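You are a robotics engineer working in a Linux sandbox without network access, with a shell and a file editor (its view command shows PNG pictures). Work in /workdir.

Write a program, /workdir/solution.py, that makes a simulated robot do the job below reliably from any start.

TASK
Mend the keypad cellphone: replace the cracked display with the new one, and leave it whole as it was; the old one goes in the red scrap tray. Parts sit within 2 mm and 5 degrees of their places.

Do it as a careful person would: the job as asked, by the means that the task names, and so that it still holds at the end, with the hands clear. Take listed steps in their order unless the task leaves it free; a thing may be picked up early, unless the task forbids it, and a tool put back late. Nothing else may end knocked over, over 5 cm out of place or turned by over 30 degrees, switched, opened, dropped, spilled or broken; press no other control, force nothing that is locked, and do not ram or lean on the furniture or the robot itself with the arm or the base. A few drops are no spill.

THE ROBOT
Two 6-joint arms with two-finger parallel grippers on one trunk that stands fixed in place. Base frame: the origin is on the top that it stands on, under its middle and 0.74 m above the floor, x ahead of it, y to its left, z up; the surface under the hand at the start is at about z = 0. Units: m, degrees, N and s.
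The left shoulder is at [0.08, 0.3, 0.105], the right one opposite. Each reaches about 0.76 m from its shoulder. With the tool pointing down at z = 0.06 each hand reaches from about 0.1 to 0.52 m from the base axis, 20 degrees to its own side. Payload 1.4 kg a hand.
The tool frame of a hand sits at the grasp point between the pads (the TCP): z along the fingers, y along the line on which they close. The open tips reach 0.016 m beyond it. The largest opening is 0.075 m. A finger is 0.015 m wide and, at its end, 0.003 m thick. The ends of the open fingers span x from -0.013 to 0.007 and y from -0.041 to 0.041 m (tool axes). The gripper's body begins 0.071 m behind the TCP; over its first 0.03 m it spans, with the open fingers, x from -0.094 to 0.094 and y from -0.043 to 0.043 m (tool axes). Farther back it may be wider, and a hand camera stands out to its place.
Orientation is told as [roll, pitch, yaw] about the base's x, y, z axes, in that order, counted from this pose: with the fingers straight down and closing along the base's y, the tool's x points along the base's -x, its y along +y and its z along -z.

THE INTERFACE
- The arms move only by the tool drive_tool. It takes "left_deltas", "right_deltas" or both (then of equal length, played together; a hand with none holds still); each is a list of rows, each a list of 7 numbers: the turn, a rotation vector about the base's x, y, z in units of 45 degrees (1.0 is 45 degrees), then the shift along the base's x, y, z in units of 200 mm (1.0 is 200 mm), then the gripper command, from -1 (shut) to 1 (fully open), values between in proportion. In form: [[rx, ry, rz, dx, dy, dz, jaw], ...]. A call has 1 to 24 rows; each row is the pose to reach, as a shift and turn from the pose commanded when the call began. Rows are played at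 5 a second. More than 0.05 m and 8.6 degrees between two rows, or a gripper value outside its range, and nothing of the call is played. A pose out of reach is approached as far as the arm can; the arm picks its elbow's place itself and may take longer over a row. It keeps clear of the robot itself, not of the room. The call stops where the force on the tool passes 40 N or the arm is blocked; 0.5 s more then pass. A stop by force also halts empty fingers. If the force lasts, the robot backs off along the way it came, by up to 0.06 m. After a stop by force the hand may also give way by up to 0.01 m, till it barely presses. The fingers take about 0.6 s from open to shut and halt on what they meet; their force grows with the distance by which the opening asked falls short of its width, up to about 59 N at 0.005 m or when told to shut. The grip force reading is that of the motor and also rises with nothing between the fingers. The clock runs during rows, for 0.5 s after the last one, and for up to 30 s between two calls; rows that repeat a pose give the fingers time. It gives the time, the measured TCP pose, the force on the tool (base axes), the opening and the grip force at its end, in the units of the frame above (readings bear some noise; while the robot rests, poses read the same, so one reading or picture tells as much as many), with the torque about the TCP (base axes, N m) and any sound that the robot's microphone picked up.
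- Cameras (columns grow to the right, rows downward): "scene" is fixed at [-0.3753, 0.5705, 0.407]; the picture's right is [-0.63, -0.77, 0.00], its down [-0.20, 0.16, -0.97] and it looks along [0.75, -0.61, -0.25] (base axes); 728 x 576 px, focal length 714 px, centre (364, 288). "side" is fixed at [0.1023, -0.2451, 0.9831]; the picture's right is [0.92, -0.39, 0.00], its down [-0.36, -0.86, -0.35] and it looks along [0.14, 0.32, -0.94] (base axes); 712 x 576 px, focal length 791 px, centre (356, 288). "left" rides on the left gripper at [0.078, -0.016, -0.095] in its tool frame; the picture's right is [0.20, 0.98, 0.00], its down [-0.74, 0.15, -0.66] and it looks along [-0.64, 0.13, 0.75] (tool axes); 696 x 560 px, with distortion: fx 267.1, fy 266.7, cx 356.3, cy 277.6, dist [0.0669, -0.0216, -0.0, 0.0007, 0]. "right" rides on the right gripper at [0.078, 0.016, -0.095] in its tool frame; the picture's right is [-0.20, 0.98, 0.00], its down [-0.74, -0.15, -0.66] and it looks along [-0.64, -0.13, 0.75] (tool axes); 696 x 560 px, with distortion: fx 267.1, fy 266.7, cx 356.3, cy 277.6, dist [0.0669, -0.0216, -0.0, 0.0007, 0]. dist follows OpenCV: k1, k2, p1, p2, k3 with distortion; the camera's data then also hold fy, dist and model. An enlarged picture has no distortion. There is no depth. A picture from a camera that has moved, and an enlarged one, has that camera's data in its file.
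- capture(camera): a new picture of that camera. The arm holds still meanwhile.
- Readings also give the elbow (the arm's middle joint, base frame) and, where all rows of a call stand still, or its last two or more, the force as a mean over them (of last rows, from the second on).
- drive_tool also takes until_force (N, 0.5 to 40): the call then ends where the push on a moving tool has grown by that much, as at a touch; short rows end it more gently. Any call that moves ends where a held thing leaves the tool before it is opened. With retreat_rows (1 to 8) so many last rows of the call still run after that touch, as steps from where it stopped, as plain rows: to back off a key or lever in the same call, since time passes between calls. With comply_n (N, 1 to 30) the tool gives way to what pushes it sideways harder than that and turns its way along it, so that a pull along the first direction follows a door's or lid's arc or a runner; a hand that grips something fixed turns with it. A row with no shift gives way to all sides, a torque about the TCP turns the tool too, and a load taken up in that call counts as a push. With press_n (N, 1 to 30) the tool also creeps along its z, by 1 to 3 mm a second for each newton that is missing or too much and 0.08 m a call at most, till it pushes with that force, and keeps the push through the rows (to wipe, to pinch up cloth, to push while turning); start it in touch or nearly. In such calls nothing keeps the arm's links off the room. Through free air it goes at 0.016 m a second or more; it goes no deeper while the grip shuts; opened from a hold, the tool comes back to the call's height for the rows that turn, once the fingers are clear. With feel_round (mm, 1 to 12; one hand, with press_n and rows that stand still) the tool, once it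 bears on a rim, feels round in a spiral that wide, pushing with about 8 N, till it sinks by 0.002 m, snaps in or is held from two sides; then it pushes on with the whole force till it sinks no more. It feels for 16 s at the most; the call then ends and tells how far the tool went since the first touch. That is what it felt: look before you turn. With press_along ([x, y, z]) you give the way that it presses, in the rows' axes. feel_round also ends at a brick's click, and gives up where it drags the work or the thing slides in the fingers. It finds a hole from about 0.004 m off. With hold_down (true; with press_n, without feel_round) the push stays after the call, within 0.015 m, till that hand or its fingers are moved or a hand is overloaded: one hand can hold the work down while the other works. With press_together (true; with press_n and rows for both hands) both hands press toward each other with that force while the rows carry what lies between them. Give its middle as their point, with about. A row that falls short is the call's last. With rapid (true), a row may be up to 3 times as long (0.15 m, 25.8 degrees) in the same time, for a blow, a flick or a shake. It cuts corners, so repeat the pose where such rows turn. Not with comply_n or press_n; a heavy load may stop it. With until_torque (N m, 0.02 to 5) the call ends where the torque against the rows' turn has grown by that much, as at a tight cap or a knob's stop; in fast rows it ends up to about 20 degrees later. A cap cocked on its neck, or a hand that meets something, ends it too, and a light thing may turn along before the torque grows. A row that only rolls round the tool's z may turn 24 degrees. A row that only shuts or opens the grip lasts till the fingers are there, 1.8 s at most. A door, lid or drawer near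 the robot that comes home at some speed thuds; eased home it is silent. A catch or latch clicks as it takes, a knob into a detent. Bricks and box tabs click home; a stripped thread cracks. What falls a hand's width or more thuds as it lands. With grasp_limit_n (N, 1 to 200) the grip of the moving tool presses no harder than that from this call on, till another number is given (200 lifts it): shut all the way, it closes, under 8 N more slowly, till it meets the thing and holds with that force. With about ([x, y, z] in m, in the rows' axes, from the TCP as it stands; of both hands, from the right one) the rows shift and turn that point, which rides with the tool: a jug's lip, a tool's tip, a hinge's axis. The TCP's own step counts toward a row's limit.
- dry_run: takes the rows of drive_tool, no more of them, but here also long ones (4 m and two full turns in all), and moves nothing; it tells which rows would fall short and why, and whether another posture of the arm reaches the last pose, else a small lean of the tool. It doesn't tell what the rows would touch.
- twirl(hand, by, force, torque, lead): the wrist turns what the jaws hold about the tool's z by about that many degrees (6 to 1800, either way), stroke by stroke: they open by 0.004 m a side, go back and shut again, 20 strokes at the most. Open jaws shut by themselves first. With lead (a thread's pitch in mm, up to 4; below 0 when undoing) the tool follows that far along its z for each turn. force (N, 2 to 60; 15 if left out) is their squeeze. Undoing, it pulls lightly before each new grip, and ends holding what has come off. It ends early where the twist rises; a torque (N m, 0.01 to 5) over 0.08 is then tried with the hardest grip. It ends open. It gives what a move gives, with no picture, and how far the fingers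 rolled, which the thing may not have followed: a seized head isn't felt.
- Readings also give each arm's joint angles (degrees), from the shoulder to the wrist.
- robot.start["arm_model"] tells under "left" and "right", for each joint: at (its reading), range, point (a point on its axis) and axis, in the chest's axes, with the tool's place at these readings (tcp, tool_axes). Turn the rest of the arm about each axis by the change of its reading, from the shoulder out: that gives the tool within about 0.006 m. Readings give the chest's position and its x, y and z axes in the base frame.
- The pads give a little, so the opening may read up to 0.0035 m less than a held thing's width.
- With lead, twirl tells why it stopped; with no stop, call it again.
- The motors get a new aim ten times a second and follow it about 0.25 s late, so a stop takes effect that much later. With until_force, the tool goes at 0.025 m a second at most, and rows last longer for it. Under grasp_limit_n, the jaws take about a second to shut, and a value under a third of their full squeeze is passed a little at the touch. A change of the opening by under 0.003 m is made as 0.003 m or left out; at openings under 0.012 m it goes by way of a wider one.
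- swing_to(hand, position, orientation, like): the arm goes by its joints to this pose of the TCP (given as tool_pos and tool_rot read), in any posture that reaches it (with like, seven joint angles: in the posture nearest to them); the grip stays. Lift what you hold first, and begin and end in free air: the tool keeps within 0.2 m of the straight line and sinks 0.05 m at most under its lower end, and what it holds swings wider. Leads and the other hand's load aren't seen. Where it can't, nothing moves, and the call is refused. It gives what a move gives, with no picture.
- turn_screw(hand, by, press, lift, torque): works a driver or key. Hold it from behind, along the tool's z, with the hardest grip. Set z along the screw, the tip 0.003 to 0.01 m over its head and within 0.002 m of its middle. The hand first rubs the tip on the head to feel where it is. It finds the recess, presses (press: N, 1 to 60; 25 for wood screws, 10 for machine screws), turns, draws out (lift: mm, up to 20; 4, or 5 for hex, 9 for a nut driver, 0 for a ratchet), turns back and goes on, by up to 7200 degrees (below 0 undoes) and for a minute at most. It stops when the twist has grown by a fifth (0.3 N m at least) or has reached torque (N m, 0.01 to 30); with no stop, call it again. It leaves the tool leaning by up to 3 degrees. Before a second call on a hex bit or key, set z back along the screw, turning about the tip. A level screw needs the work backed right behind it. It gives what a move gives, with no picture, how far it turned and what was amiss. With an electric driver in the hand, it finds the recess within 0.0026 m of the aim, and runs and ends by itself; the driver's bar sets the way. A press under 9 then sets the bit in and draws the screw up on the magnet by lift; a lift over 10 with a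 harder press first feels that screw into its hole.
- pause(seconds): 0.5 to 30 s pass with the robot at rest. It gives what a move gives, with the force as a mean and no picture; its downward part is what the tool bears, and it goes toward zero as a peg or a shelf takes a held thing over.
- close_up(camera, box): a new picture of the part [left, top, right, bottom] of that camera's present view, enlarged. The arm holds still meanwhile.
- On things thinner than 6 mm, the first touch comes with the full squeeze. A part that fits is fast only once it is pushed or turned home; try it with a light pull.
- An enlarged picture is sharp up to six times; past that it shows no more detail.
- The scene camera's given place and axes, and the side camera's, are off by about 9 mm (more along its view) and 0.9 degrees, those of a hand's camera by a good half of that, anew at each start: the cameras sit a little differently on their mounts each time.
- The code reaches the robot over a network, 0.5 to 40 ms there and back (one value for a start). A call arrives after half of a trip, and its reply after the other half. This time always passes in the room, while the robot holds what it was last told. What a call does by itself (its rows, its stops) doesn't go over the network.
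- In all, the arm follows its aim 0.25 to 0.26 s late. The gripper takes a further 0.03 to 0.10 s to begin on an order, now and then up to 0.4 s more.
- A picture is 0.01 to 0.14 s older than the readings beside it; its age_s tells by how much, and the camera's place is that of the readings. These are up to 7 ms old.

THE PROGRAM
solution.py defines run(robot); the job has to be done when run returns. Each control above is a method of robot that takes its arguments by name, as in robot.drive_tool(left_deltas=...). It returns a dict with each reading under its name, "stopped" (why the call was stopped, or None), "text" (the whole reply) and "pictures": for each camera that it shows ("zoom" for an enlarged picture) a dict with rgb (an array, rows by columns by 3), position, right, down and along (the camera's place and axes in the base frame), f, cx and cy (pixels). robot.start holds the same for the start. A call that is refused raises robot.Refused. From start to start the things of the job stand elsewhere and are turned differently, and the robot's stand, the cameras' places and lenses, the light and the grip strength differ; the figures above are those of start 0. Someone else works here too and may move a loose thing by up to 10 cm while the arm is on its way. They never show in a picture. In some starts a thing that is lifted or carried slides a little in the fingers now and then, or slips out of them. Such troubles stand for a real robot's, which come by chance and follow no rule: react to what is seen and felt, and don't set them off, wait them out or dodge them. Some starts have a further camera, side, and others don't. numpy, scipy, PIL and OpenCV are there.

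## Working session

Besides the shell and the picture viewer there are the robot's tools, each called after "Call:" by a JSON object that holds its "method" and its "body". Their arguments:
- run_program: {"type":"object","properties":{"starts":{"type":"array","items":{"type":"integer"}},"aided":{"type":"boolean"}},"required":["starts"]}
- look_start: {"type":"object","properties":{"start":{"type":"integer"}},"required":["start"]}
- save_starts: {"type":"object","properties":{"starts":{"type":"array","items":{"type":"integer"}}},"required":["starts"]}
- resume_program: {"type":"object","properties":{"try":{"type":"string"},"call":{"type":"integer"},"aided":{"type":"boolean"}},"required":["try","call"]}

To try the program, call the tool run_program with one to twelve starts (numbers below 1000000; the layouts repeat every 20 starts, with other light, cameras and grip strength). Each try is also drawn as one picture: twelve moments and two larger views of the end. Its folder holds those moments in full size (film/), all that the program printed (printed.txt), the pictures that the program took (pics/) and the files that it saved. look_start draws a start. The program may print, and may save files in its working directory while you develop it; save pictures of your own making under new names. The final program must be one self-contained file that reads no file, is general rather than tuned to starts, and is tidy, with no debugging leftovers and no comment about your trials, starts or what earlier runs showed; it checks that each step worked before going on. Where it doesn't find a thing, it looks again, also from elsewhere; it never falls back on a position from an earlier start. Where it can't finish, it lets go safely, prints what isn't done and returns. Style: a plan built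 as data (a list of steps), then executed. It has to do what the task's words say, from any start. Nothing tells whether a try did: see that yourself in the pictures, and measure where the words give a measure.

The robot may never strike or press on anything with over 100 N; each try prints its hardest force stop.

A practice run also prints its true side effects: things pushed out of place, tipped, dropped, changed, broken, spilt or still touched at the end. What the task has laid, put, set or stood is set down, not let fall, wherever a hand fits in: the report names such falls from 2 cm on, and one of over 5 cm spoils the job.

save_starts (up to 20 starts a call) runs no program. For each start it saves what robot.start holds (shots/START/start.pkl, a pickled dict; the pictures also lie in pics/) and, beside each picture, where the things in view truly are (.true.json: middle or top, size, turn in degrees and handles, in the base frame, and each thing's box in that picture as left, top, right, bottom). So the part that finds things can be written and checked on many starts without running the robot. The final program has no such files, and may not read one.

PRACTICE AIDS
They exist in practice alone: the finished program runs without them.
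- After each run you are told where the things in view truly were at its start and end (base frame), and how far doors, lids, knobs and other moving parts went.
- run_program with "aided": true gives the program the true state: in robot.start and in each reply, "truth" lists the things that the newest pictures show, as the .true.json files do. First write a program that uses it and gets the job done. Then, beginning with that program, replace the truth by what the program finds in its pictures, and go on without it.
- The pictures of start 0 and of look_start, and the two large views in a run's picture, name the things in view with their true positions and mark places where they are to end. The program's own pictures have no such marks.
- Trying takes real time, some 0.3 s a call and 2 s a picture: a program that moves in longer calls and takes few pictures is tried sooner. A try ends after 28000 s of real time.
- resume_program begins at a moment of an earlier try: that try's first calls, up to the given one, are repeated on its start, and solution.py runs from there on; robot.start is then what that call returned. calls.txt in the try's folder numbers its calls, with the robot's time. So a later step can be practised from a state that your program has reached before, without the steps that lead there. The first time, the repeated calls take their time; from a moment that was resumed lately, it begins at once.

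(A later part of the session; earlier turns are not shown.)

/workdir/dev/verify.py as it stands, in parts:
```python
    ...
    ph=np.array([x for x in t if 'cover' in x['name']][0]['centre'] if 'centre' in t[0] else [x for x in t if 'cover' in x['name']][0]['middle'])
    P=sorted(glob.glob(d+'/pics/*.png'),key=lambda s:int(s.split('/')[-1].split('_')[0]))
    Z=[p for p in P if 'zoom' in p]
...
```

Call:
{"method": "run_program", "body": {"starts": [47302,47305,47307,47310,47311,47301,47303,47306,47309,47314,47317,47318]}}

```text
start 47302: the program ran to its end; ended at 687 s after 432 calls; force stops 0; side effects: none; picture: runs/043_start47302/film.png
truly, at the start (base frame, m): new display middle [0.167, -0.149, 0.014], turned -127.0 degrees; grey chassis middle [0.355, 0.01, 0.031], turned -90.0 degrees; red back cover middle [0.355, 0.01, 0.035], turned -90.0 degrees; scrap top [0.415, -0.22, 0.004], turned -90.0 degrees; red scrap tray middle [0.415, -0.22, 0.013], turned -90.0 degrees; ribbed parts rest middle [0.35, 0.235, 0.006], turned -90.0 degrees; leaflet middle [0.579, 0.1, 0.133], turned -91.0 degrees; spare part rest middle [0.167, -0.149, 0.006], turned -127.0 degrees
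truly, at the end (base frame, m): new display middle [0.355, -0.008, 0.025], turned -90.0 degrees; long green board middle [0.356, 0.01, 0.029], turned -90.0 degrees; grey chassis middle [0.355, 0.01, 0.031], turned -90.0 degrees; red back cover middle [0.355, 0.01, 0.035], turned -90.0 degrees; cracked display middle [0.416, -0.219, 0.006], turned 90.0 degrees; scrap top [0.415, -0.22, 0.004], turned -90.0 degrees; ribbed parts rest middle [0.35, 0.235, 0.006], turned -90.0 degrees; red scrap tray middle [0.415, -0.22, 0.013], turned -90.0 degrees; spare part rest middle [0.167, -0.149, 0.006], turned -127.0 degrees; leaflet middle [0.579, 0.1, 0.133], turned -91.0 degrees
The new display is in, the phone is whole again, and the cracked display lies in the scrap tray.

start 47305: the program ran to its end; ended at 633 s after 408 calls; force stops 0; side effects: none; picture: runs/043_start47305/film.png
truly, at the start (base frame, m): new display middle [0.183, -0.111, 0.014], turned -90.0 degrees; grey chassis middle [0.355, 0.01, 0.031], turned -90.0 degrees; red back cover middle [0.355, 0.01, 0.035], turned -90.0 degrees; scrap top [0.415, -0.22, 0.004], turned -90.0 degrees; ribbed parts rest middle [0.35, 0.235, 0.006], turned -90.0 degrees; red scrap tray middle [0.415, -0.22, 0.013], turned -90.0 degrees; spare part rest middle [0.183, -0.111, 0.006], turned -90.0 degrees; leaflet middle [0.594, 0.021, 0.133], turned -95.0 degrees
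truly, at the end (base frame, m): new display middle [0.355, -0.008, 0.025], turned -90.0 degrees; grey chassis middle [0.355, 0.01, 0.031], turned -90.0 degrees; red back cover middle [0.355, 0.01, 0.035], turned -90.0 degrees; cracked display middle [0.417, -0.221, 0.006], turned 90.0 degrees; scrap top [0.415, -0.22, 0.004], turned -90.0 degrees; ribbed parts rest middle [0.35, 0.235, 0.006], turned -90.0 degrees; red scrap tray middle [0.415, -0.22, 0.013], turned -90.0 degrees; spare part rest middle [0.183, -0.111, 0.006], turned -90.0 degrees; leaflet middle [0.594, 0.021, 0.133], turned -95.0 degrees
The new display is in, the phone is whole again, and the cracked display lies in the scrap tray.

start 47307: the program ran to its end; ended at 592 s after 381 calls; force stops 0; side effects: none; picture: runs/043_start47307/film.png
truly, at the start (base frame, m): new display middle [0.203, -0.103, 0.014], turned -60.0 degrees; grey chassis middle [0.355, 0.06, 0.031], turned -90.0 degrees; red back cover middle [0.355, 0.06, 0.035], turned -90.0 degrees; scrap top [0.415, -0.17, 0.004], turned -90.0 degrees; ribbed parts rest middle [0.35, 0.285, 0.006], turned -90.0 degrees; red scrap tray middle [0.415, -0.17, 0.013], turned -90.0 degrees; spare part rest middle [0.203, -0.103, 0.006], turned -60.0 degrees; leaflet middle [0.648, 0.113, 0.133], turned -92.0 degrees
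truly, at the end (base frame, m): new display middle [0.355, 0.042, 0.025], turned -90.0 degrees; grey chassis middle [0.355, 0.06, 0.031], turned -90.0 degrees; red back cover middle [0.355, 0.06, 0.035], turned -90.0 degrees; cracked display middle [0.417, -0.17, 0.006], turned 90.0 degrees; scrap top [0.415, -0.17, 0.004], turned -90.0 degrees; ribbed parts rest middle [0.35, 0.285, 0.006], turned -90.0 degrees; red scrap tray middle [0.415, -0.17, 0.013], turned -90.0 degrees; spare part rest middle [0.203, -0.103, 0.006], turned -60.0 degrees; leaflet middle [0.648, 0.113, 0.133], turned -92.0 degrees
The new display is in, the phone is whole again, and the cracked display lies in the scrap tray.

start 47310: the program ran to its end; ended at 624 s after 399 calls; force stops 0; side effects: none; picture: runs/043_start47310/film.png
truly, at the start (base frame, m): new display middle [0.184, -0.141, 0.014], turned -119.0 degrees; grey chassis middle [0.305, 0.06, 0.031], turned -90.0 degrees; red back cover middle [0.305, 0.06, 0.035], turned -90.0 degrees; scrap top [0.365, -0.17, 0.004], turned -90.0 degrees; ribbed parts rest middle [0.3, 0.285, 0.006], turned -90.0 degrees; red scrap tray middle [0.365, -0.17, 0.013], turned -90.0 degrees; leaflet middle [0.558, 0.136, 0.133], turned -91.0 degrees; spare part rest middle [0.184, -0.141, 0.006], turned -119.0 degrees
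truly, at the end (base frame, m): new display middle [0.305, 0.042, 0.025], turned -90.0 degrees; grey chassis middle [0.305, 0.06, 0.031], turned -90.0 degrees; red back cover middle [0.305, 0.06, 0.035], turned -90.0 degrees; cracked display middle [0.371, -0.171, 0.006], turned 90.0 degrees; scrap top [0.37, -0.17, 0.004], turned -90.0 degrees; ribbed parts rest middle [0.3, 0.285, 0.006], turned -90.0 degrees; red scrap tray middle [0.37, -0.17, 0.013], turned -90.0 degrees; spare part rest middle [0.184, -0.141, 0.006], turned -119.0 degrees; leaflet middle [0.558, 0.136, 0.133], turned -91.0 degrees
The new display is in, the phone is whole again, and the cracked display lies in the scrap tray.

start 47311: the program ran to its end; ended at 597 s after 387 calls; force stops 0; side effects: none; picture: runs/043_start47311/film.png
truly, at the start (base frame, m): new display middle [0.285, -0.15, 0.014], turned -76.0 degrees; grey chassis middle [0.355, 0.01, 0.031], turned -90.0 degrees; red back cover middle [0.355, 0.01, 0.035], turned -90.0 degrees; scrap top [0.415, -0.22, 0.004], turned -90.0 degrees; red scrap tray middle [0.415, -0.22, 0.013], turned -90.0 degrees; ribbed parts rest middle [0.35, 0.235, 0.006], turned -90.0 degrees; spare part rest middle [0.285, -0.15, 0.006], turned -76.0 degrees; leaflet middle [0.606, 0.131, 0.133], turned -98.0 degrees
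truly, at the end (base frame, m): new display middle [0.355, -0.008, 0.025], turned -90.0 degrees; grey chassis middle [0.355, 0.01, 0.031], turned -90.0 degrees; red back cover middle [0.355, 0.01, 0.035], turned -90.0 degrees; cracked display middle [0.419, -0.22, 0.006], turned 90.0 degrees; scrap top [0.415, -0.22, 0.004], turned -90.0 degrees; ribbed parts rest middle [0.35, 0.235, 0.006], turned -90.0 degrees; red scrap tray middle [0.415, -0.22, 0.013], turned -90.0 degrees; spare part rest middle [0.285, -0.15, 0.006], turned -76.0 degrees; leaflet middle [0.606, 0.131, 0.133], turned -98.0 degrees
The new display is in, the phone is whole again, and the cracked display lies in the scrap tray.

start 47301: the program ran to its end; ended at 553 s after 342 calls; force stops 0; side effects: none; picture: runs/043_start47301/film.png
truly, at the start (base frame, m): new display middle [0.132, 0.017, 0.014], turned -120.0 degrees; grey chassis middle [0.255, 0.21, 0.031], turned -90.0 degrees; red back cover middle [0.255, 0.21, 0.035], turned -90.0 degrees; scrap top [0.315, -0.02, 0.004], turned -90.0 degrees; leaflet middle [0.528, 0.156, 0.133], turned -80.0 degrees; ribbed parts rest middle [0.25, 0.435, 0.006], turned -90.0 degrees; red scrap tray middle [0.315, -0.02, 0.013], turned -90.0 degrees; spare part rest middle [0.132, 0.017, 0.006], turned -120.0 degrees
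truly, at the end (base frame, m): new display middle [0.255, 0.192, 0.025], turned -90.0 degrees; grey chassis middle [0.255, 0.21, 0.031], turned -90.0 degrees; red back cover middle [0.255, 0.21, 0.035], turned -90.0 degrees; cracked display middle [0.317, -0.023, 0.006], turned -90.0 degrees; scrap top [0.315, -0.02, 0.004], turned -90.0 degrees; ribbed parts rest middle [0.25, 0.435, 0.006], turned -90.0 degrees; leaflet middle [0.528, 0.156, 0.133], turned -80.0 degrees; red scrap tray middle [0.315, -0.02, 0.013], turned -90.0 degrees; spare part rest middle [0.133, 0.017, 0.006], turned -120.0 degrees
The new display is in, the phone is whole again, and the cracked display lies in the scrap tray.

start 47303: the program ran to its end; ended at 563 s after 376 calls; force stops 0; side effects: none; picture: runs/043_start47303/film.png
truly, at the start (base frame, m): new display middle [0.175, 0.039, 0.014], turned -109.0 degrees; grey chassis middle [0.355, 0.16, 0.031], turned -90.0 degrees; red back cover middle [0.355, 0.16, 0.035], turned -90.0 degrees; scrap top [0.415, -0.07, 0.004], turned -90.0 degrees; ribbed parts rest middle [0.35, 0.385, 0.006], turned -90.0 degrees; red scrap tray middle [0.415, -0.07, 0.013], turned -90.0 degrees; leaflet middle [0.627, 0.099, 0.133], turned -101.0 degrees; spare part rest middle [0.175, 0.039, 0.006], turned -109.0 degrees
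truly, at the end (base frame, m): new display middle [0.355, 0.142, 0.025], turned -90.0 degrees; grey chassis middle [0.355, 0.16, 0.031], turned -90.0 degrees; red back cover middle [0.355, 0.16, 0.035], turned -90.0 degrees; cracked display middle [0.416, -0.067, 0.006], turned -89.0 degrees; scrap top [0.415, -0.07, 0.004], turned -90.0 degrees; ribbed parts rest middle [0.35, 0.385, 0.006], turned -90.0 degrees; red scrap tray middle [0.415, -0.07, 0.013], turned -90.0 degrees; spare part rest middle [0.175, 0.039, 0.006], turned -109.0 degrees; leaflet middle [0.627, 0.099, 0.133], turned -101.0 degrees
The new display is in, the phone is whole again, and the cracked display lies in the scrap tray.

start 47306: the program ran to its end; ended at 542 s after 365 calls; force stops 0; side effects: none; picture: runs/043_start47306/film.png
truly, at the start (base frame, m): new display middle [0.227, 0.094, 0.014], turned -116.0 degrees; grey chassis middle [0.355, 0.16, 0.031], turned -90.0 degrees; red back cover middle [0.355, 0.16, 0.035], turned -90.0 degrees; scrap top [0.415, -0.07, 0.004], turned -90.0 degrees; ribbed parts rest middle [0.35, 0.385, 0.006], turned -90.0 degrees; red scrap tray middle [0.415, -0.07, 0.013], turned -90.0 degrees; leaflet middle [0.625, 0.124, 0.133], turned -104.0 degrees; spare part rest middle [0.227, 0.094, 0.006], turned -116.0 degrees
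truly, at the end (base frame, m): new display middle [0.355, 0.142, 0.025], turned -90.0 degrees; grey chassis middle [0.355, 0.16, 0.031], turned -90.0 degrees; red back cover middle [0.355, 0.16, 0.035], turned -90.0 degrees; cracked display middle [0.416, -0.068, 0.006], turned 90.0 degrees; scrap top [0.415, -0.07, 0.004], turned -90.0 degrees; ribbed parts rest middle [0.35, 0.385, 0.006], turned -90.0 degrees; spare part rest middle [0.227, 0.094, 0.006], turned -116.0 degrees; red scrap tray middle [0.415, -0.07, 0.013], turned -90.0 degrees; leaflet middle [0.625, 0.124, 0.133], turned -104.0 degrees
The new display is in, the phone is whole again, and the cracked display lies in the scrap tray.

start 47309: the program ran to its end; ended at 568 s after 360 calls; force stops 0; side effects: none; picture: runs/043_start47309/film.png
truly, at the start (base frame, m): new display middle [0.191, 0.083, 0.014], turned -65.0 degrees; grey chassis middle [0.355, 0.21, 0.031], turned -90.0 degrees; red back cover middle [0.355, 0.21, 0.035], turned -90.0 degrees; scrap top [0.415, -0.02, 0.004], turned -90.0 degrees; ribbed parts rest middle [0.35, 0.435, 0.006], turned -90.0 degrees; leaflet middle [0.641, 0.19, 0.133], turned -87.0 degrees; red scrap tray middle [0.415, -0.02, 0.013], turned -90.0 degrees; spare part rest middle [0.191, 0.083, 0.006], turned -65.0 degrees
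truly, at the end (base frame, m): new display middle [0.355, 0.192, 0.025], turned -90.0 degrees; grey chassis middle [0.355, 0.21, 0.031], turned -90.0 degrees; red back cover middle [0.355, 0.21, 0.035], turned -90.0 degrees; scrap top [0.415, -0.02, 0.004], turned -90.0 degrees; ribbed parts rest middle [0.35, 0.435, 0.006], turned -90.0 degrees; spare part rest middle [0.191, 0.083, 0.006], turned -65.0 degrees; leaflet middle [0.641, 0.19, 0.133], turned -87.0 degrees; red scrap tray middle [0.415, -0.02, 0.013], turned -90.0 degrees
The new display is in, the phone is whole again, and the cracked display lies in the scrap tray.

start 47314: the program ran to its end; ended at 538 s after 358 calls; force stops 0; side effects: none; picture: runs/043_start47314/film.png
truly, at the start (base frame, m): new display middle [0.232, -0.067, 0.014], turned -75.0 degrees; grey chassis middle [0.355, 0.11, 0.031], turned -90.0 degrees; red back cover middle [0.355, 0.11, 0.035], turned -90.0 degrees; scrap top [0.415, -0.12, 0.004], turned -90.0 degrees; ribbed parts rest middle [0.35, 0.335, 0.006], turned -90.0 degrees; red scrap tray middle [0.415, -0.12, 0.013], turned -90.0 degrees; spare part rest middle [0.232, -0.067, 0.006], turned -75.0 degrees; leaflet middle [0.634, 0.042, 0.133], turned -88.0 degrees
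truly, at the end (base frame, m): new display middle [0.355, 0.092, 0.025], turned -90.0 degrees; grey chassis middle [0.355, 0.11, 0.031], turned -90.0 degrees; red back cover middle [0.355, 0.11, 0.035], turned -90.0 degrees; cracked display middle [0.417, -0.117, 0.006], turned -90.0 degrees; scrap top [0.415, -0.12, 0.004], turned -90.0 degrees; ribbed parts rest middle [0.35, 0.335, 0.006], turned -90.0 degrees; red scrap tray middle [0.415, -0.12, 0.013], turned -90.0 degrees; spare part rest middle [0.232, -0.067, 0.006], turned -75.0 degrees; leaflet middle [0.634, 0.042, 0.133], turned -88.0 degrees
The new display is in, the phone is whole again, and the cracked display lies in the scrap tray.

start 47317: the program ran to its end; ended at 561 s after 359 calls; force stops 0; side effects: none; picture: runs/043_start47317/film.png
truly, at the start (base frame, m): new display middle [0.189, -0.057, 0.014], turned -116.0 degrees; grey chassis middle [0.305, 0.06, 0.031], turned -90.0 degrees; red back cover middle [0.305, 0.06, 0.035], turned -90.0 degrees; scrap top [0.365, -0.17, 0.004], turned -90.0 degrees; ribbed parts rest middle [0.3, 0.285, 0.006], turned -90.0 degrees; red scrap tray middle [0.365, -0.17, 0.013], turned -90.0 degrees; leaflet middle [0.57, 0.009, 0.133], turned -92.0 degrees; spare part rest middle [0.189, -0.057, 0.006], turned -116.0 degrees
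truly, at the end (base frame, m): new display middle [0.305, 0.042, 0.025], turned -90.0 degrees; grey chassis middle [0.305, 0.06, 0.031], turned -90.0 degrees; red back cover middle [0.305, 0.06, 0.035], turned -90.0 degrees; cracked display middle [0.367, -0.169, 0.006], turned 90.0 degrees; scrap top [0.365, -0.17, 0.004], turned -90.0 degrees; ribbed parts rest middle [0.3, 0.285, 0.006], turned -90.0 degrees; red scrap tray middle [0.365, -0.17, 0.013], turned -90.0 degrees; spare part rest middle [0.189, -0.057, 0.006], turned -116.0 degrees; leaflet middle [0.57, 0.009, 0.133], turned -92.0 degrees
The new display is in, the phone is whole again, and the cracked display lies in the scrap tray.

start 47318: the program ran to its end; ended at 580 s after 376 calls; force stops 0; side effects: none; picture: runs/043_start47318/film.png
truly, at the start (base frame, m): new display middle [0.215, -0.077, 0.014], turned -62.0 degrees; grey chassis middle [0.355, 0.01, 0.031], turned -90.0 degrees; red back cover middle [0.355, 0.01, 0.035], turned -90.0 degrees; scrap top [0.415, -0.22, 0.004], turned -90.0 degrees; red scrap tray middle [0.415, -0.22, 0.013], turned -90.0 degrees; ribbed parts rest middle [0.35, 0.235, 0.006], turned -90.0 degrees; spare part rest middle [0.215, -0.077, 0.006], turned -62.0 degrees; leaflet middle [0.63, -0.063, 0.133], turned -81.0 degrees
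truly, at the end (base frame, m): new display middle [0.355, -0.008, 0.025], turned -90.0 degrees; grey chassis middle [0.355, 0.01, 0.031], turned -90.0 degrees; red back cover middle [0.355, 0.01, 0.035], turned -90.0 degrees; cracked display middle [0.418, -0.22, 0.006], turned 90.0 degrees; scrap top [0.415, -0.22, 0.004], turned -90.0 degrees; ribbed parts rest middle [0.35, 0.235, 0.006], turned -90.0 degrees; red scrap tray middle [0.415, -0.22, 0.013], turned -90.0 degrees; spare part rest middle [0.215, -0.077, 0.006], turned -62.0 degrees; leaflet middle [0.63, -0.063, 0.133], turned -81.0 degrees
The new display is in, the phone is whole again, and the cracked display lies in the scrap tray.
```

```bash
cd /workdir && export OMP_NUM_THREADS=1 OPENBLAS_NUM_THREADS=1 && rm -f v/seat*.png v/lost.png && python3 dev/verify.py 043; python3 - <<'E'
import glob,json,cv2,numpy as np,os
a=[cv2.imread(f'v/seat{k}.png') for k in range(3)]
im=np.vstack(a); h=im.shape[0]//2
cv2.imwrite('v/seatA.png',cv2.resize(np.hstack([im[:h],im[h:]]),None,fx=0.62,fy=0.62,interpolation=cv2.INTER_AREA))
num=lambda s:int(s.split('/')[-1].split('_')[0])
def tile(p,label):
    im=cv2.imread(p); s=min(300/im.shape[1],240/im.shape[0]); im=cv2.resize(im,None,fx=s,fy=s,interpolation=cv2.INTER_AREA)
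    o=np.zeros((240,300,3),np.uint8); o[:im.shape[0],:im.shape[1]]=im[:240,:300]; cv2.putText(o,label,(3,14),0,0.5,(0,255,255),1); return o
rows=[]
for d in sorted(glob.glob('runs/043_start*')):
    n=int(d.split('start')[1]); P=sorted(glob.glob(d+'/pics/*.png'),key=num); Z=[p for p in P if 'zoom' in p]
    if n in (47309,47310):
        red=[]
        for p in Z:
            if 140<num(p)<300:
                im=cv2.imread(p).astype(int); 
                if ((im[...,2]>1.7*im[...,1])&(im[...,2]>60)).mean()>0.3: red.append(p)
        i=Z.index(red[-1]); rows.append(np.hstack([tile(p,f"{n} {num(p)}") for p in Z[i-3:i+1]]+[tile(sorted(glob.glob(d+'/film/*'))[-1],'end')]))
    for w in [p for p in P if 'zoom' not in p and num(p)>52]:
        k=num(w); Q=[p for p in Z if num(p)<k][-3:]+[w]+[p for p in Z if num(p)>k][:1]
        rows.append(np.hstack([tile(p,f"{n} {num(p)}") for p in Q]))
cv2.imwrite('v/inc043.png',np.vstack(rows)); print(len(rows))
E
```

```text
47301 late captures [] []
47302 late captures [('149', '234.2'), ('168', '269.1'), ('237', '383.4')] ['178_left.png', '200_right.png', '275_left.png']
47303 late captures [] []
47305 late captures [] []
47306 late captures [] []
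47307 late captures [] []
47309 late captures [] []
47310 late captures [] []
47311 late captures [] []
47314 late captures [] []
47317 late captures [] []
47318 late captures [] []
5
```

View /workdir/v/seatA.png

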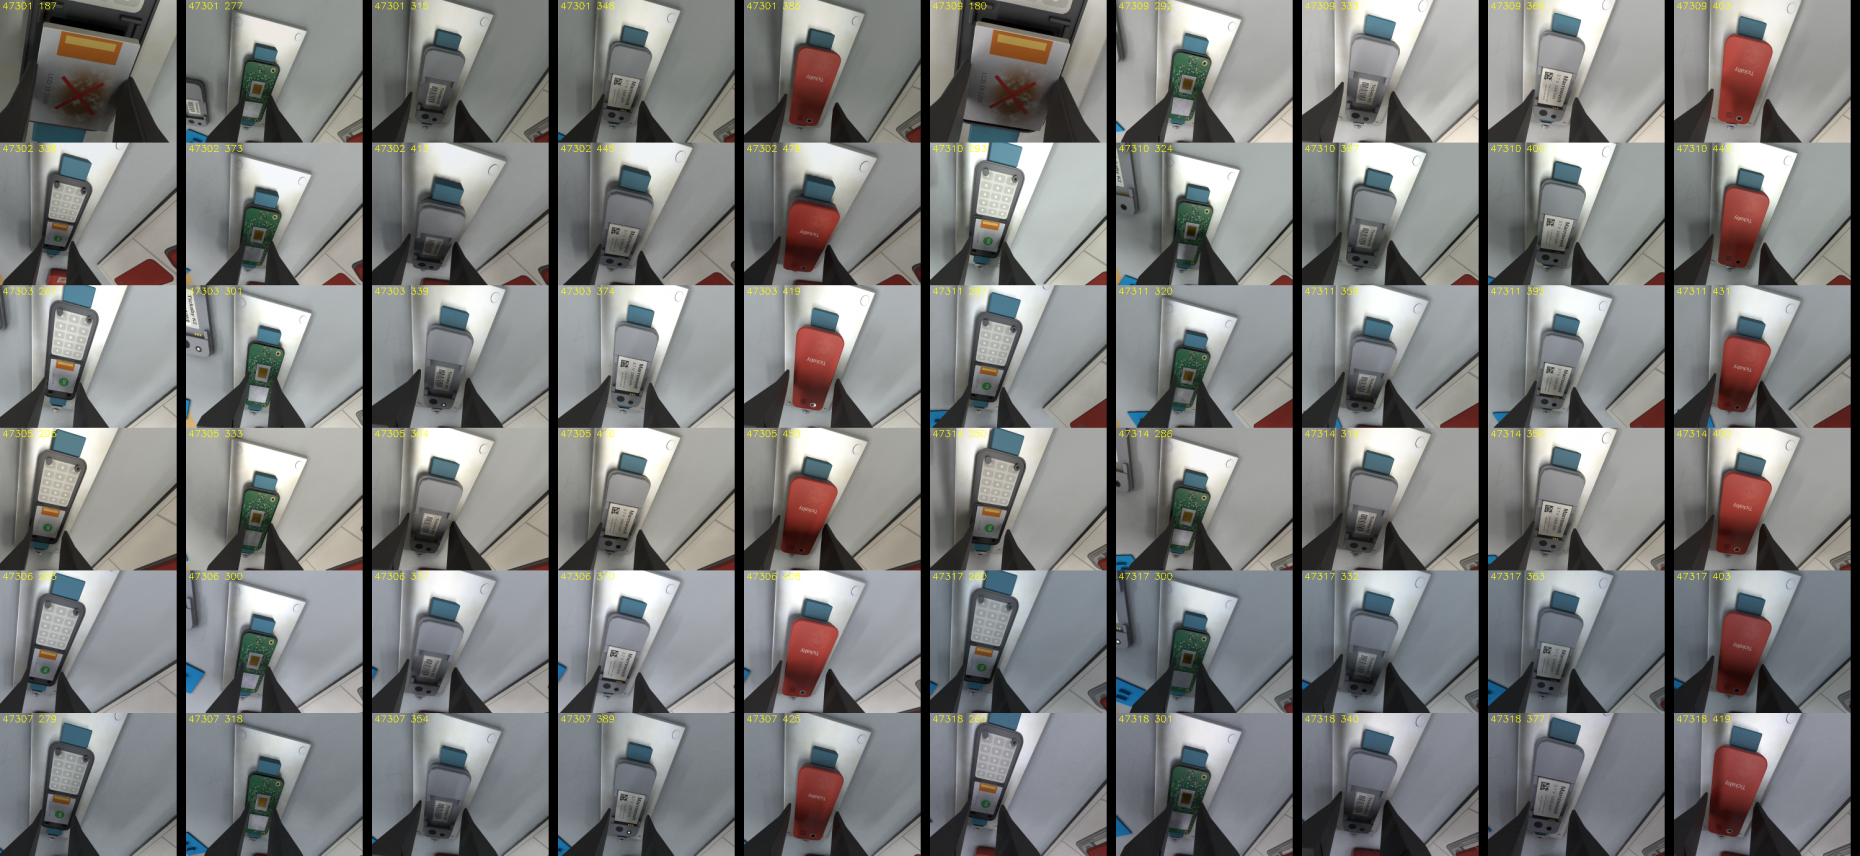

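View /workdir/v/inc043.png

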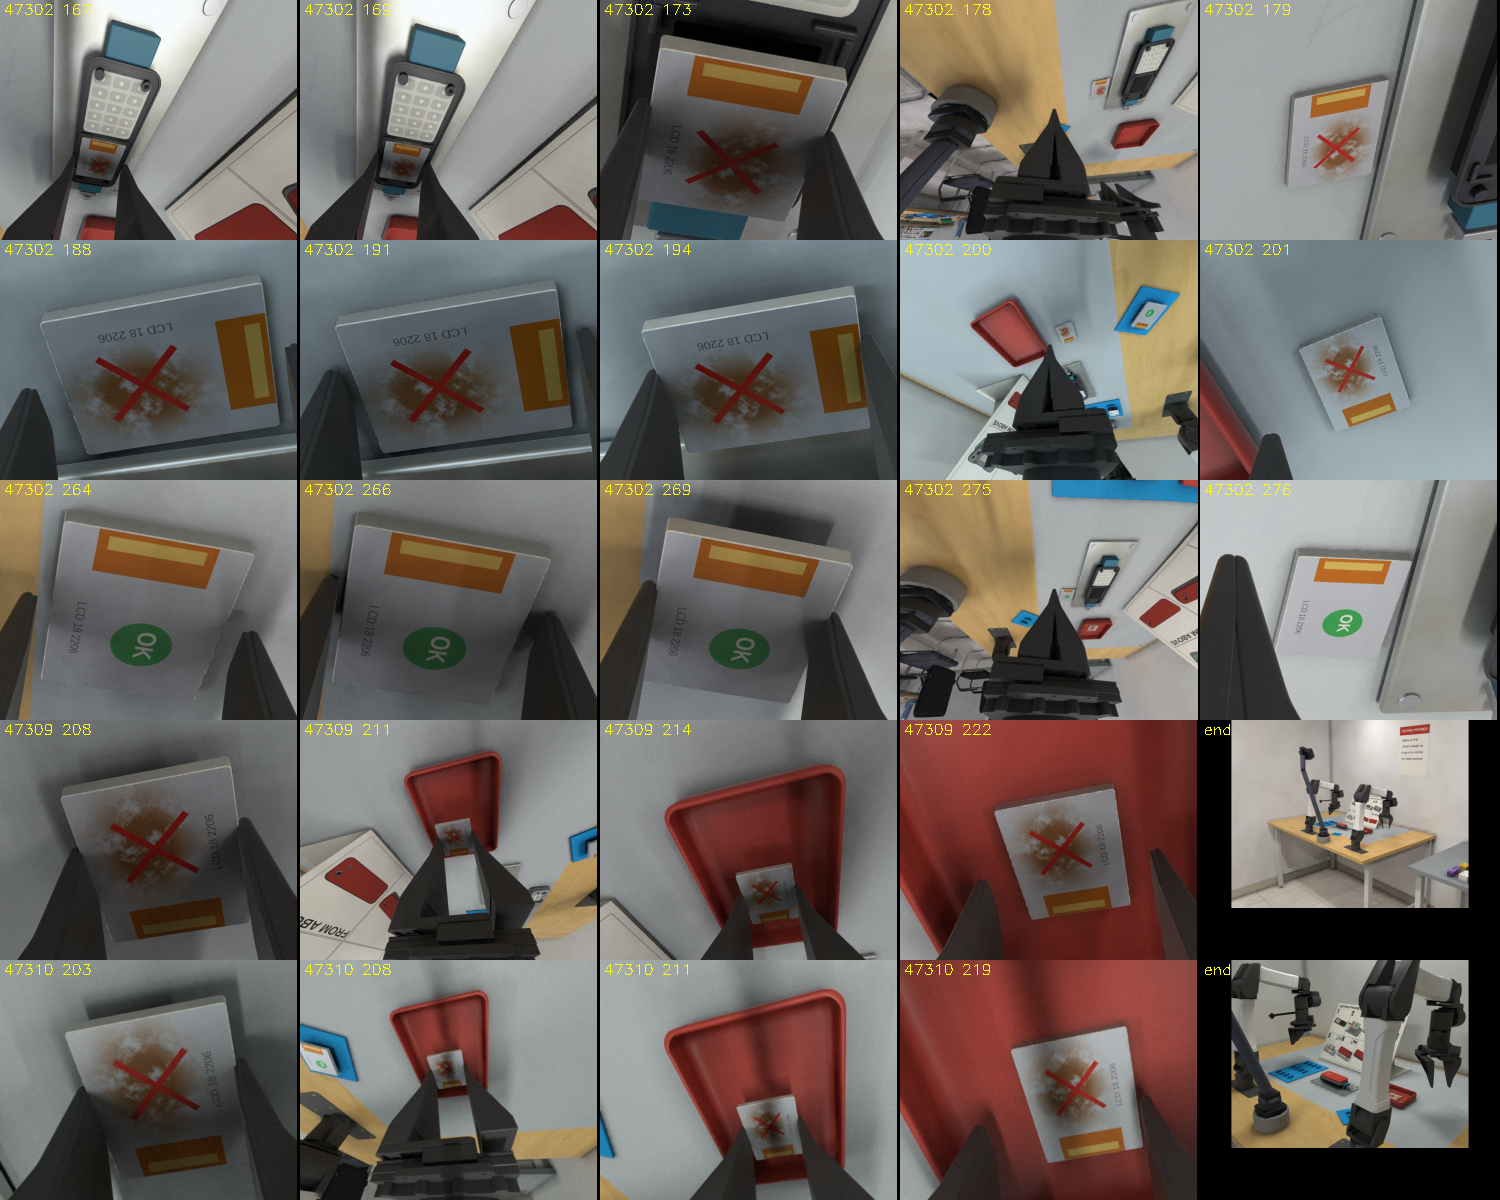

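Call:
{"method": "run_program", "body": {"starts": [63900,63904,63908,63912,63913,63915,63916,63919]}}

```text
start 63900: the program ran to its end; ended at 557 s after 360 calls; force stops 0; side effects: none; picture: runs/044_start63900/film.png
truly, at the start (base frame, m): new display middle [0.192, 0.005, 0.014], turned -107.0 degrees; grey chassis middle [0.305, 0.11, 0.031], turned -90.0 degrees; red back cover middle [0.305, 0.11, 0.035], turned -90.0 degrees; scrap top [0.365, -0.12, 0.004], turned -90.0 degrees; ribbed parts rest middle [0.3, 0.335, 0.006], turned -90.0 degrees; leaflet middle [0.567, 0.212, 0.133], turned -77.0 degrees; red scrap tray middle [0.365, -0.12, 0.013], turned -90.0 degrees; spare part rest middle [0.192, 0.005, 0.006], turned -107.0 degrees
truly, at the end (base frame, m): new display middle [0.305, 0.092, 0.025], turned -90.0 degrees; grey chassis middle [0.305, 0.11, 0.031], turned -90.0 degrees; red back cover middle [0.305, 0.11, 0.035], turned -90.0 degrees; cracked display middle [0.366, -0.12, 0.006], turned 90.0 degrees; scrap top [0.365, -0.12, 0.004], turned -90.0 degrees; ribbed parts rest middle [0.3, 0.335, 0.006], turned -90.0 degrees; red scrap tray middle [0.365, -0.12, 0.013], turned -90.0 degrees; leaflet middle [0.567, 0.212, 0.133], turned -77.0 degrees; spare part rest middle [0.192, 0.005, 0.006], turned -107.0 degrees
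The new display is in, the phone is whole again, and the cracked display lies in the scrap tray.

start 63904: the program ran to its end; ended at 536 s after 347 calls; force stops 0; side effects: none; picture: runs/044_start63904/film.png
truly, at the start (base frame, m): new display middle [0.124, 0.001, 0.014], turned -91.0 degrees; grey chassis middle [0.255, 0.11, 0.031], turned -90.0 degrees; red back cover middle [0.255, 0.11, 0.035], turned -90.0 degrees; scrap top [0.315, -0.12, 0.004], turned -90.0 degrees; leaflet middle [0.543, 0.197, 0.133], turned -92.0 degrees; ribbed parts rest middle [0.25, 0.335, 0.006], turned -90.0 degrees; red scrap tray middle [0.315, -0.12, 0.013], turned -90.0 degrees; spare part rest middle [0.124, 0.001, 0.006], turned -91.0 degrees
truly, at the end (base frame, m): new display middle [0.255, 0.092, 0.025], turned -90.0 degrees; grey chassis middle [0.255, 0.11, 0.031], turned -90.0 degrees; red back cover middle [0.255, 0.11, 0.035], turned -90.0 degrees; cracked display middle [0.311, -0.118, 0.006], turned -90.0 degrees; scrap top [0.313, -0.12, 0.004], turned -90.0 degrees; ribbed parts rest middle [0.25, 0.335, 0.006], turned -90.0 degrees; leaflet middle [0.543, 0.197, 0.133], turned -92.0 degrees; red scrap tray middle [0.313, -0.12, 0.013], turned -90.0 degrees; spare part rest middle [0.124, 0.001, 0.006], turned -91.0 degrees
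The new display is in, the phone is whole again, and the cracked display lies in the scrap tray.

start 63908: the program ran to its end; ended at 625 s after 415 calls; force stops 0; side effects: none; picture: runs/044_start63908/film.png
truly, at the start (base frame, m): new display middle [0.204, -0.001, 0.014], turned -81.0 degrees; grey chassis middle [0.305, 0.11, 0.031], turned -90.0 degrees; red back cover middle [0.305, 0.11, 0.035], turned -90.0 degrees; scrap top [0.365, -0.12, 0.004], turned -90.0 degrees; ribbed parts rest middle [0.3, 0.335, 0.006], turned -90.0 degrees; red scrap tray middle [0.365, -0.12, 0.013], turned -90.0 degrees; leaflet middle [0.584, 0.02, 0.133], turned -77.0 degrees; spare part rest middle [0.204, -0.001, 0.006], turned -81.0 degrees
truly, at the end (base frame, m): new display middle [0.305, 0.092, 0.025], turned -90.0 degrees; grey chassis middle [0.305, 0.11, 0.031], turned -90.0 degrees; red back cover middle [0.305, 0.11, 0.035], turned -90.0 degrees; cracked display middle [0.368, -0.12, 0.006], turned -90.0 degrees; scrap top [0.365, -0.12, 0.004], turned -90.0 degrees; ribbed parts rest middle [0.3, 0.335, 0.006], turned -90.0 degrees; red scrap tray middle [0.365, -0.12, 0.013], turned -90.0 degrees; spare part rest middle [0.204, -0.001, 0.006], turned -81.0 degrees; leaflet middle [0.584, 0.02, 0.133], turned -77.0 degrees
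The new display is in, the phone is whole again, and the cracked display lies in the scrap tray.

start 63912: the program ran to its end; ended at 562 s after 358 calls; force stops 0; side effects: none; picture: runs/044_start63912/film.png
truly, at the start (base frame, m): new display middle [0.134, -0.021, 0.014], turned -54.0 degrees; grey chassis middle [0.255, 0.06, 0.031], turned -90.0 degrees; red back cover middle [0.255, 0.06, 0.035], turned -90.0 degrees; scrap top [0.315, -0.17, 0.004], turned -90.0 degrees; red scrap tray middle [0.315, -0.17, 0.013], turned -90.0 degrees; ribbed parts rest middle [0.25, 0.285, 0.006], turned -90.0 degrees; leaflet middle [0.488, 0.045, 0.133], turned -92.0 degrees; spare part rest middle [0.134, -0.021, 0.006], turned -54.0 degrees
truly, at the end (base frame, m): new display middle [0.255, 0.042, 0.025], turned -90.0 degrees; grey chassis middle [0.255, 0.06, 0.031], turned -90.0 degrees; red back cover middle [0.255, 0.06, 0.035], turned -90.0 degrees; cracked display middle [0.316, -0.168, 0.006], turned -90.0 degrees; scrap top [0.315, -0.17, 0.004], turned -90.0 degrees; ribbed parts rest middle [0.25, 0.285, 0.006], turned -90.0 degrees; red scrap tray middle [0.315, -0.17, 0.013], turned -90.0 degrees; leaflet middle [0.488, 0.045, 0.133], turned -92.0 degrees; spare part rest middle [0.134, -0.021, 0.006], turned -54.0 degrees
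The new display is in, the phone is whole again, and the cracked display lies in the scrap tray.

start 63913: the program ran to its end; ended at 538 s after 353 calls; force stops 0; side effects: none; picture: runs/044_start63913/film.png
truly, at the start (base frame, m): new display middle [0.136, 0.044, 0.014], turned -101.0 degrees; grey chassis middle [0.255, 0.11, 0.031], turned -90.0 degrees; red back cover middle [0.255, 0.11, 0.035], turned -90.0 degrees; scrap top [0.315, -0.12, 0.004], turned -90.0 degrees; leaflet middle [0.545, 0.2, 0.133], turned -92.0 degrees; ribbed parts rest middle [0.25, 0.335, 0.006], turned -90.0 degrees; red scrap tray middle [0.315, -0.12, 0.013], turned -90.0 degrees; spare part rest middle [0.136, 0.044, 0.006], turned -101.0 degrees
truly, at the end (base frame, m): new display middle [0.255, 0.092, 0.025], turned -90.0 degrees; grey chassis middle [0.255, 0.11, 0.031], turned -90.0 degrees; red back cover middle [0.255, 0.11, 0.035], turned -90.0 degrees; cracked display middle [0.314, -0.12, 0.006], turned -90.0 degrees; scrap top [0.315, -0.12, 0.004], turned -90.0 degrees; ribbed parts rest middle [0.25, 0.335, 0.006], turned -90.0 degrees; red scrap tray middle [0.315, -0.12, 0.013], turned -90.0 degrees; leaflet middle [0.545, 0.2, 0.133], turned -92.0 degrees; spare part rest middle [0.136, 0.044, 0.006], turned -101.0 degrees
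The new display is in, the phone is whole again, and the cracked display lies in the scrap tray.

start 63915: the program ran to its end; ended at 521 s after 349 calls; force stops 0; side effects: none; picture: runs/044_start63915/film.png
truly, at the start (base frame, m): new display middle [0.184, 0.037, 0.014], turned -120.0 degrees; grey chassis middle [0.305, 0.11, 0.031], turned -90.0 degrees; red back cover middle [0.305, 0.11, 0.035], turned -90.0 degrees; scrap top [0.365, -0.12, 0.004], turned -90.0 degrees; ribbed parts rest middle [0.3, 0.335, 0.006], turned -90.0 degrees; leaflet middle [0.565, 0.158, 0.133], turned -96.0 degrees; red scrap tray middle [0.365, -0.12, 0.013], turned -90.0 degrees; spare part rest middle [0.184, 0.037, 0.006], turned -120.0 degrees
truly, at the end (base frame, m): new display middle [0.305, 0.092, 0.025], turned -90.0 degrees; grey chassis middle [0.305, 0.11, 0.031], turned -90.0 degrees; red back cover middle [0.305, 0.11, 0.035], turned -90.0 degrees; cracked display middle [0.366, -0.12, 0.006], turned -90.0 degrees; scrap top [0.365, -0.12, 0.004], turned -90.0 degrees; ribbed parts rest middle [0.3, 0.335, 0.006], turned -90.0 degrees; red scrap tray middle [0.365, -0.12, 0.013], turned -90.0 degrees; leaflet middle [0.565, 0.158, 0.133], turned -96.0 degrees; spare part rest middle [0.184, 0.037, 0.006], turned -120.0 degrees
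The new display is in, the phone is whole again, and the cracked display lies in the scrap tray.

start 63916: the program ran to its end; ended at 570 s after 368 calls; force stops 0; side effects: none; picture: runs/044_start63916/film.png
truly, at the start (base frame, m): new display middle [0.121, -0.026, 0.014], turned -69.0 degrees; grey chassis middle [0.305, 0.06, 0.031], turned -90.0 degrees; red back cover middle [0.305, 0.06, 0.035], turned -90.0 degrees; scrap top [0.365, -0.17, 0.004], turned -90.0 degrees; ribbed parts rest middle [0.3, 0.285, 0.006], turned -90.0 degrees; red scrap tray middle [0.365, -0.17, 0.013], turned -90.0 degrees; leaflet middle [0.606, 0.095, 0.133], turned -86.0 degrees; spare part rest middle [0.121, -0.026, 0.006], turned -69.0 degrees
truly, at the end (base frame, m): new display middle [0.305, 0.042, 0.025], turned -90.0 degrees; grey chassis middle [0.305, 0.06, 0.031], turned -90.0 degrees; red back cover middle [0.305, 0.06, 0.035], turned -90.0 degrees; cracked display middle [0.366, -0.171, 0.006], turned 90.0 degrees; scrap top [0.365, -0.17, 0.004], turned -90.0 degrees; ribbed parts rest middle [0.3, 0.285, 0.006], turned -90.0 degrees; red scrap tray middle [0.365, -0.17, 0.013], turned -90.0 degrees; leaflet middle [0.606, 0.095, 0.133], turned -86.0 degrees; spare part rest middle [0.121, -0.026, 0.006], turned -69.0 degrees
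The new display is in, the phone is whole again, and the cracked display lies in the scrap tray.

start 63919: the program ran to its end; ended at 550 s after 366 calls; force stops 0; side effects: none; picture: runs/044_start63919/film.png
truly, at the start (base frame, m): new display middle [0.236, 0.005, 0.014], turned -111.0 degrees; grey chassis middle [0.355, 0.11, 0.031], turned -90.0 degrees; red back cover middle [0.355, 0.11, 0.035], turned -90.0 degrees; scrap top [0.415, -0.12, 0.004], turned -90.0 degrees; ribbed parts rest middle [0.35, 0.335, 0.006], turned -90.0 degrees; red scrap tray middle [0.415, -0.12, 0.013], turned -90.0 degrees; leaflet middle [0.627, 0.161, 0.133], turned -89.0 degrees; spare part rest middle [0.236, 0.005, 0.006], turned -111.0 degrees
truly, at the end (base frame, m): new display middle [0.355, 0.092, 0.025], turned -90.0 degrees; grey chassis middle [0.355, 0.11, 0.031], turned -90.0 degrees; red back cover middle [0.355, 0.11, 0.035], turned -90.0 degrees; cracked display middle [0.418, -0.118, 0.006], turned -90.0 degrees; scrap top [0.415, -0.12, 0.004], turned -90.0 degrees; ribbed parts rest middle [0.35, 0.335, 0.006], turned -90.0 degrees; red scrap tray middle [0.415, -0.12, 0.013], turned -90.0 degrees; leaflet middle [0.627, 0.161, 0.133], turned -89.0 degrees; spare part rest middle [0.236, 0.005, 0.006], turned -111.0 degrees
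The new display is in, the phone is whole again, and the cracked display lies in the scrap tray.
```

```bash
cd /workdir && export OMP_NUM_THREADS=1 OPENBLAS_NUM_THREADS=1 && rm -f v/seat*.png v/lost.png && python3 dev/verify.py 044; python3 - <<'E'
import glob,json,cv2,numpy as np,os
a=[cv2.imread(f'v/seat{k}.png') for k in range(2)]
im=np.vstack(a); h=im.shape[0]//2
cv2.imwrite('v/seatA.png',cv2.resize(np.hstack([im[:h],im[h:]]),None,fx=0.62,fy=0.62,interpolation=cv2.INTER_AREA))
num=lambda s:int(s.split('/')[-1].split('_')[0])
def tile(p,label):
    im=cv2.imread(p); s=min(300/im.shape[1],240/im.shape[0]); im=cv2.resize(im,None,fx=s,fy=s,interpolation=cv2.INTER_AREA)
    o=np.zeros((240,300,3),np.uint8); o[:im.shape[0],:im.shape[1]]=im[:240,:300]; cv2.putText(o,label,(3,14),0,0.5,(0,255,255),1); return o
rows=[]
for d in sorted(glob.glob('runs/044_start*')):
    n=int(d.split('start')[1]); P=sorted(glob.glob(d+'/pics/*.png'),key=num); Z=[p for p in P if 'zoom' in p]
    for w in [p for p in P if 'zoom' not in p and num(p)>52]:
        k=num(w); Q=[p for p in Z if num(p)<k][-3:]+[w]+[p for p in Z if num(p)>k][:1]
        rows.append(np.hstack([tile(p,f"{n} {num(p)}") for p in Q]))
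cv2.imwrite('v/inc044.png',np.vstack(rows) if rows else np.zeros((20,20,3),np.uint8)); print(len(rows))
E
cmp solution.py runs/044_start63919/solution.py && cmp solution.py runs/043_start47302/solution.py && echo "same file"; grep -nE "open\(|pickle|imwrite|truth|debug|TODO" solution.py; head -22 solution.py
```

```text
63900 late captures [] []
63904 late captures [] []
63908 late captures [('210', '318.9'), ('213', '322.9')] ['245_left.png', '249_left.png']
63912 late captures [] []
63913 late captures [('147', '224.8')] ['175_left.png']
63915 late captures [] []
63916 late captures [] []
63919 late captures [] []
3
same file
"""Replace the cracked display of a keypad phone that lies face down in a vice.

Lengths are in millimetres and angles in degrees.  Each hand finds things with its own camera, by
fitting edge models to its pictures, and looks again as it comes near, because the arm's readings
are off by an amount that changes with its posture.  The left hand works on the phone; what it
cannot reach is passed to or from the right hand by way of the bench.
"""
import contextlib
import copy
import functools
import itertools
from dataclasses import dataclass

import cv2
import numpy as np
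from scipy.spatial import ConvexHull
from scipy.spatial.transform import Rotation

norm = np.linalg.norm


class Trouble(Exception):
```

View /workdir/v/seatA.png

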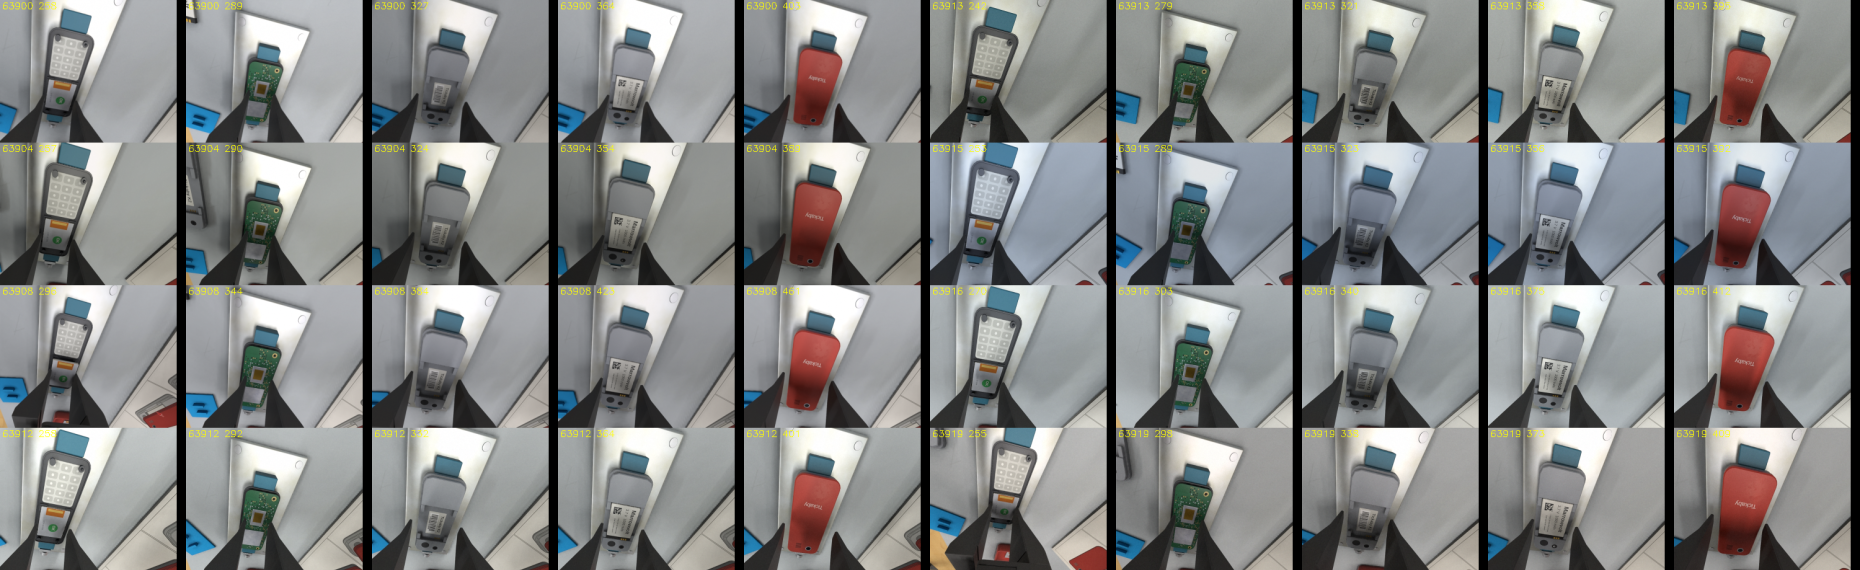

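View /workdir/v/inc044.png

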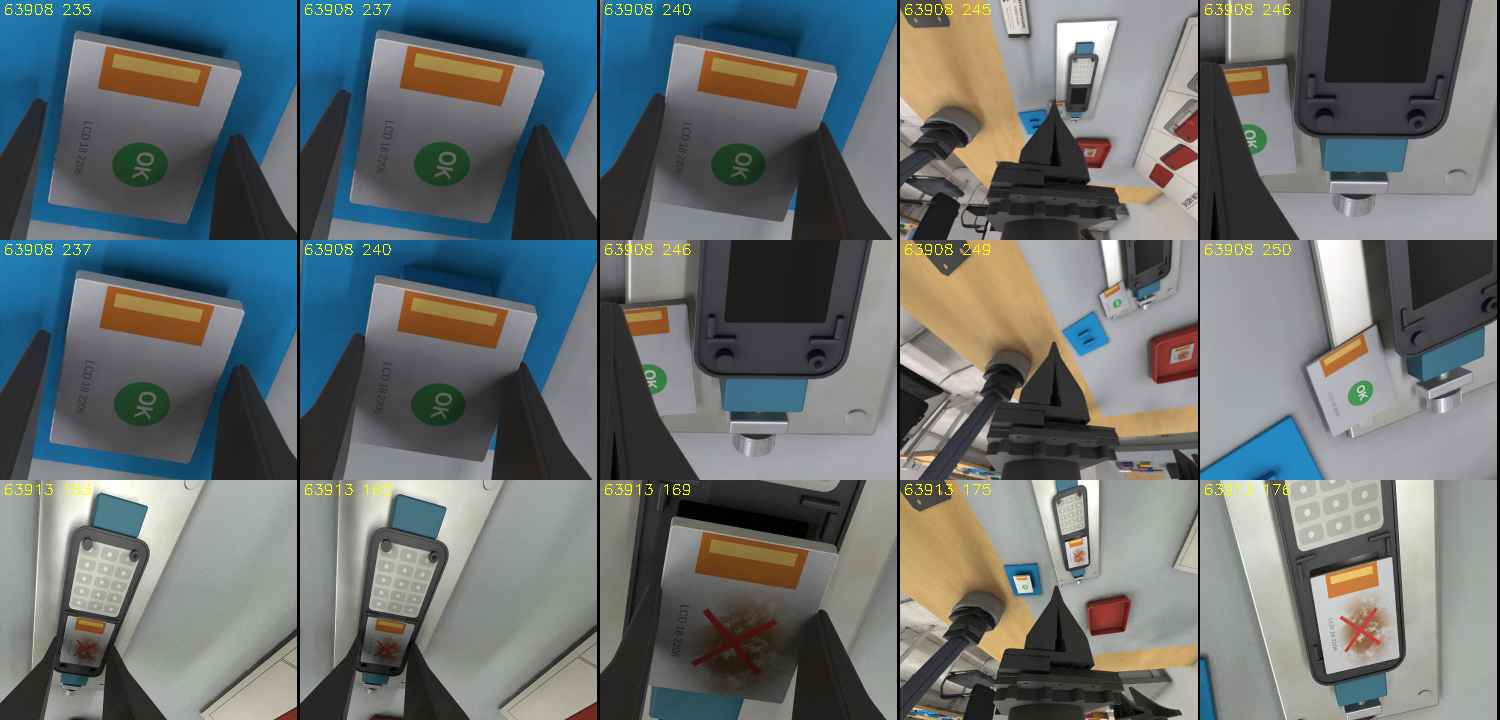

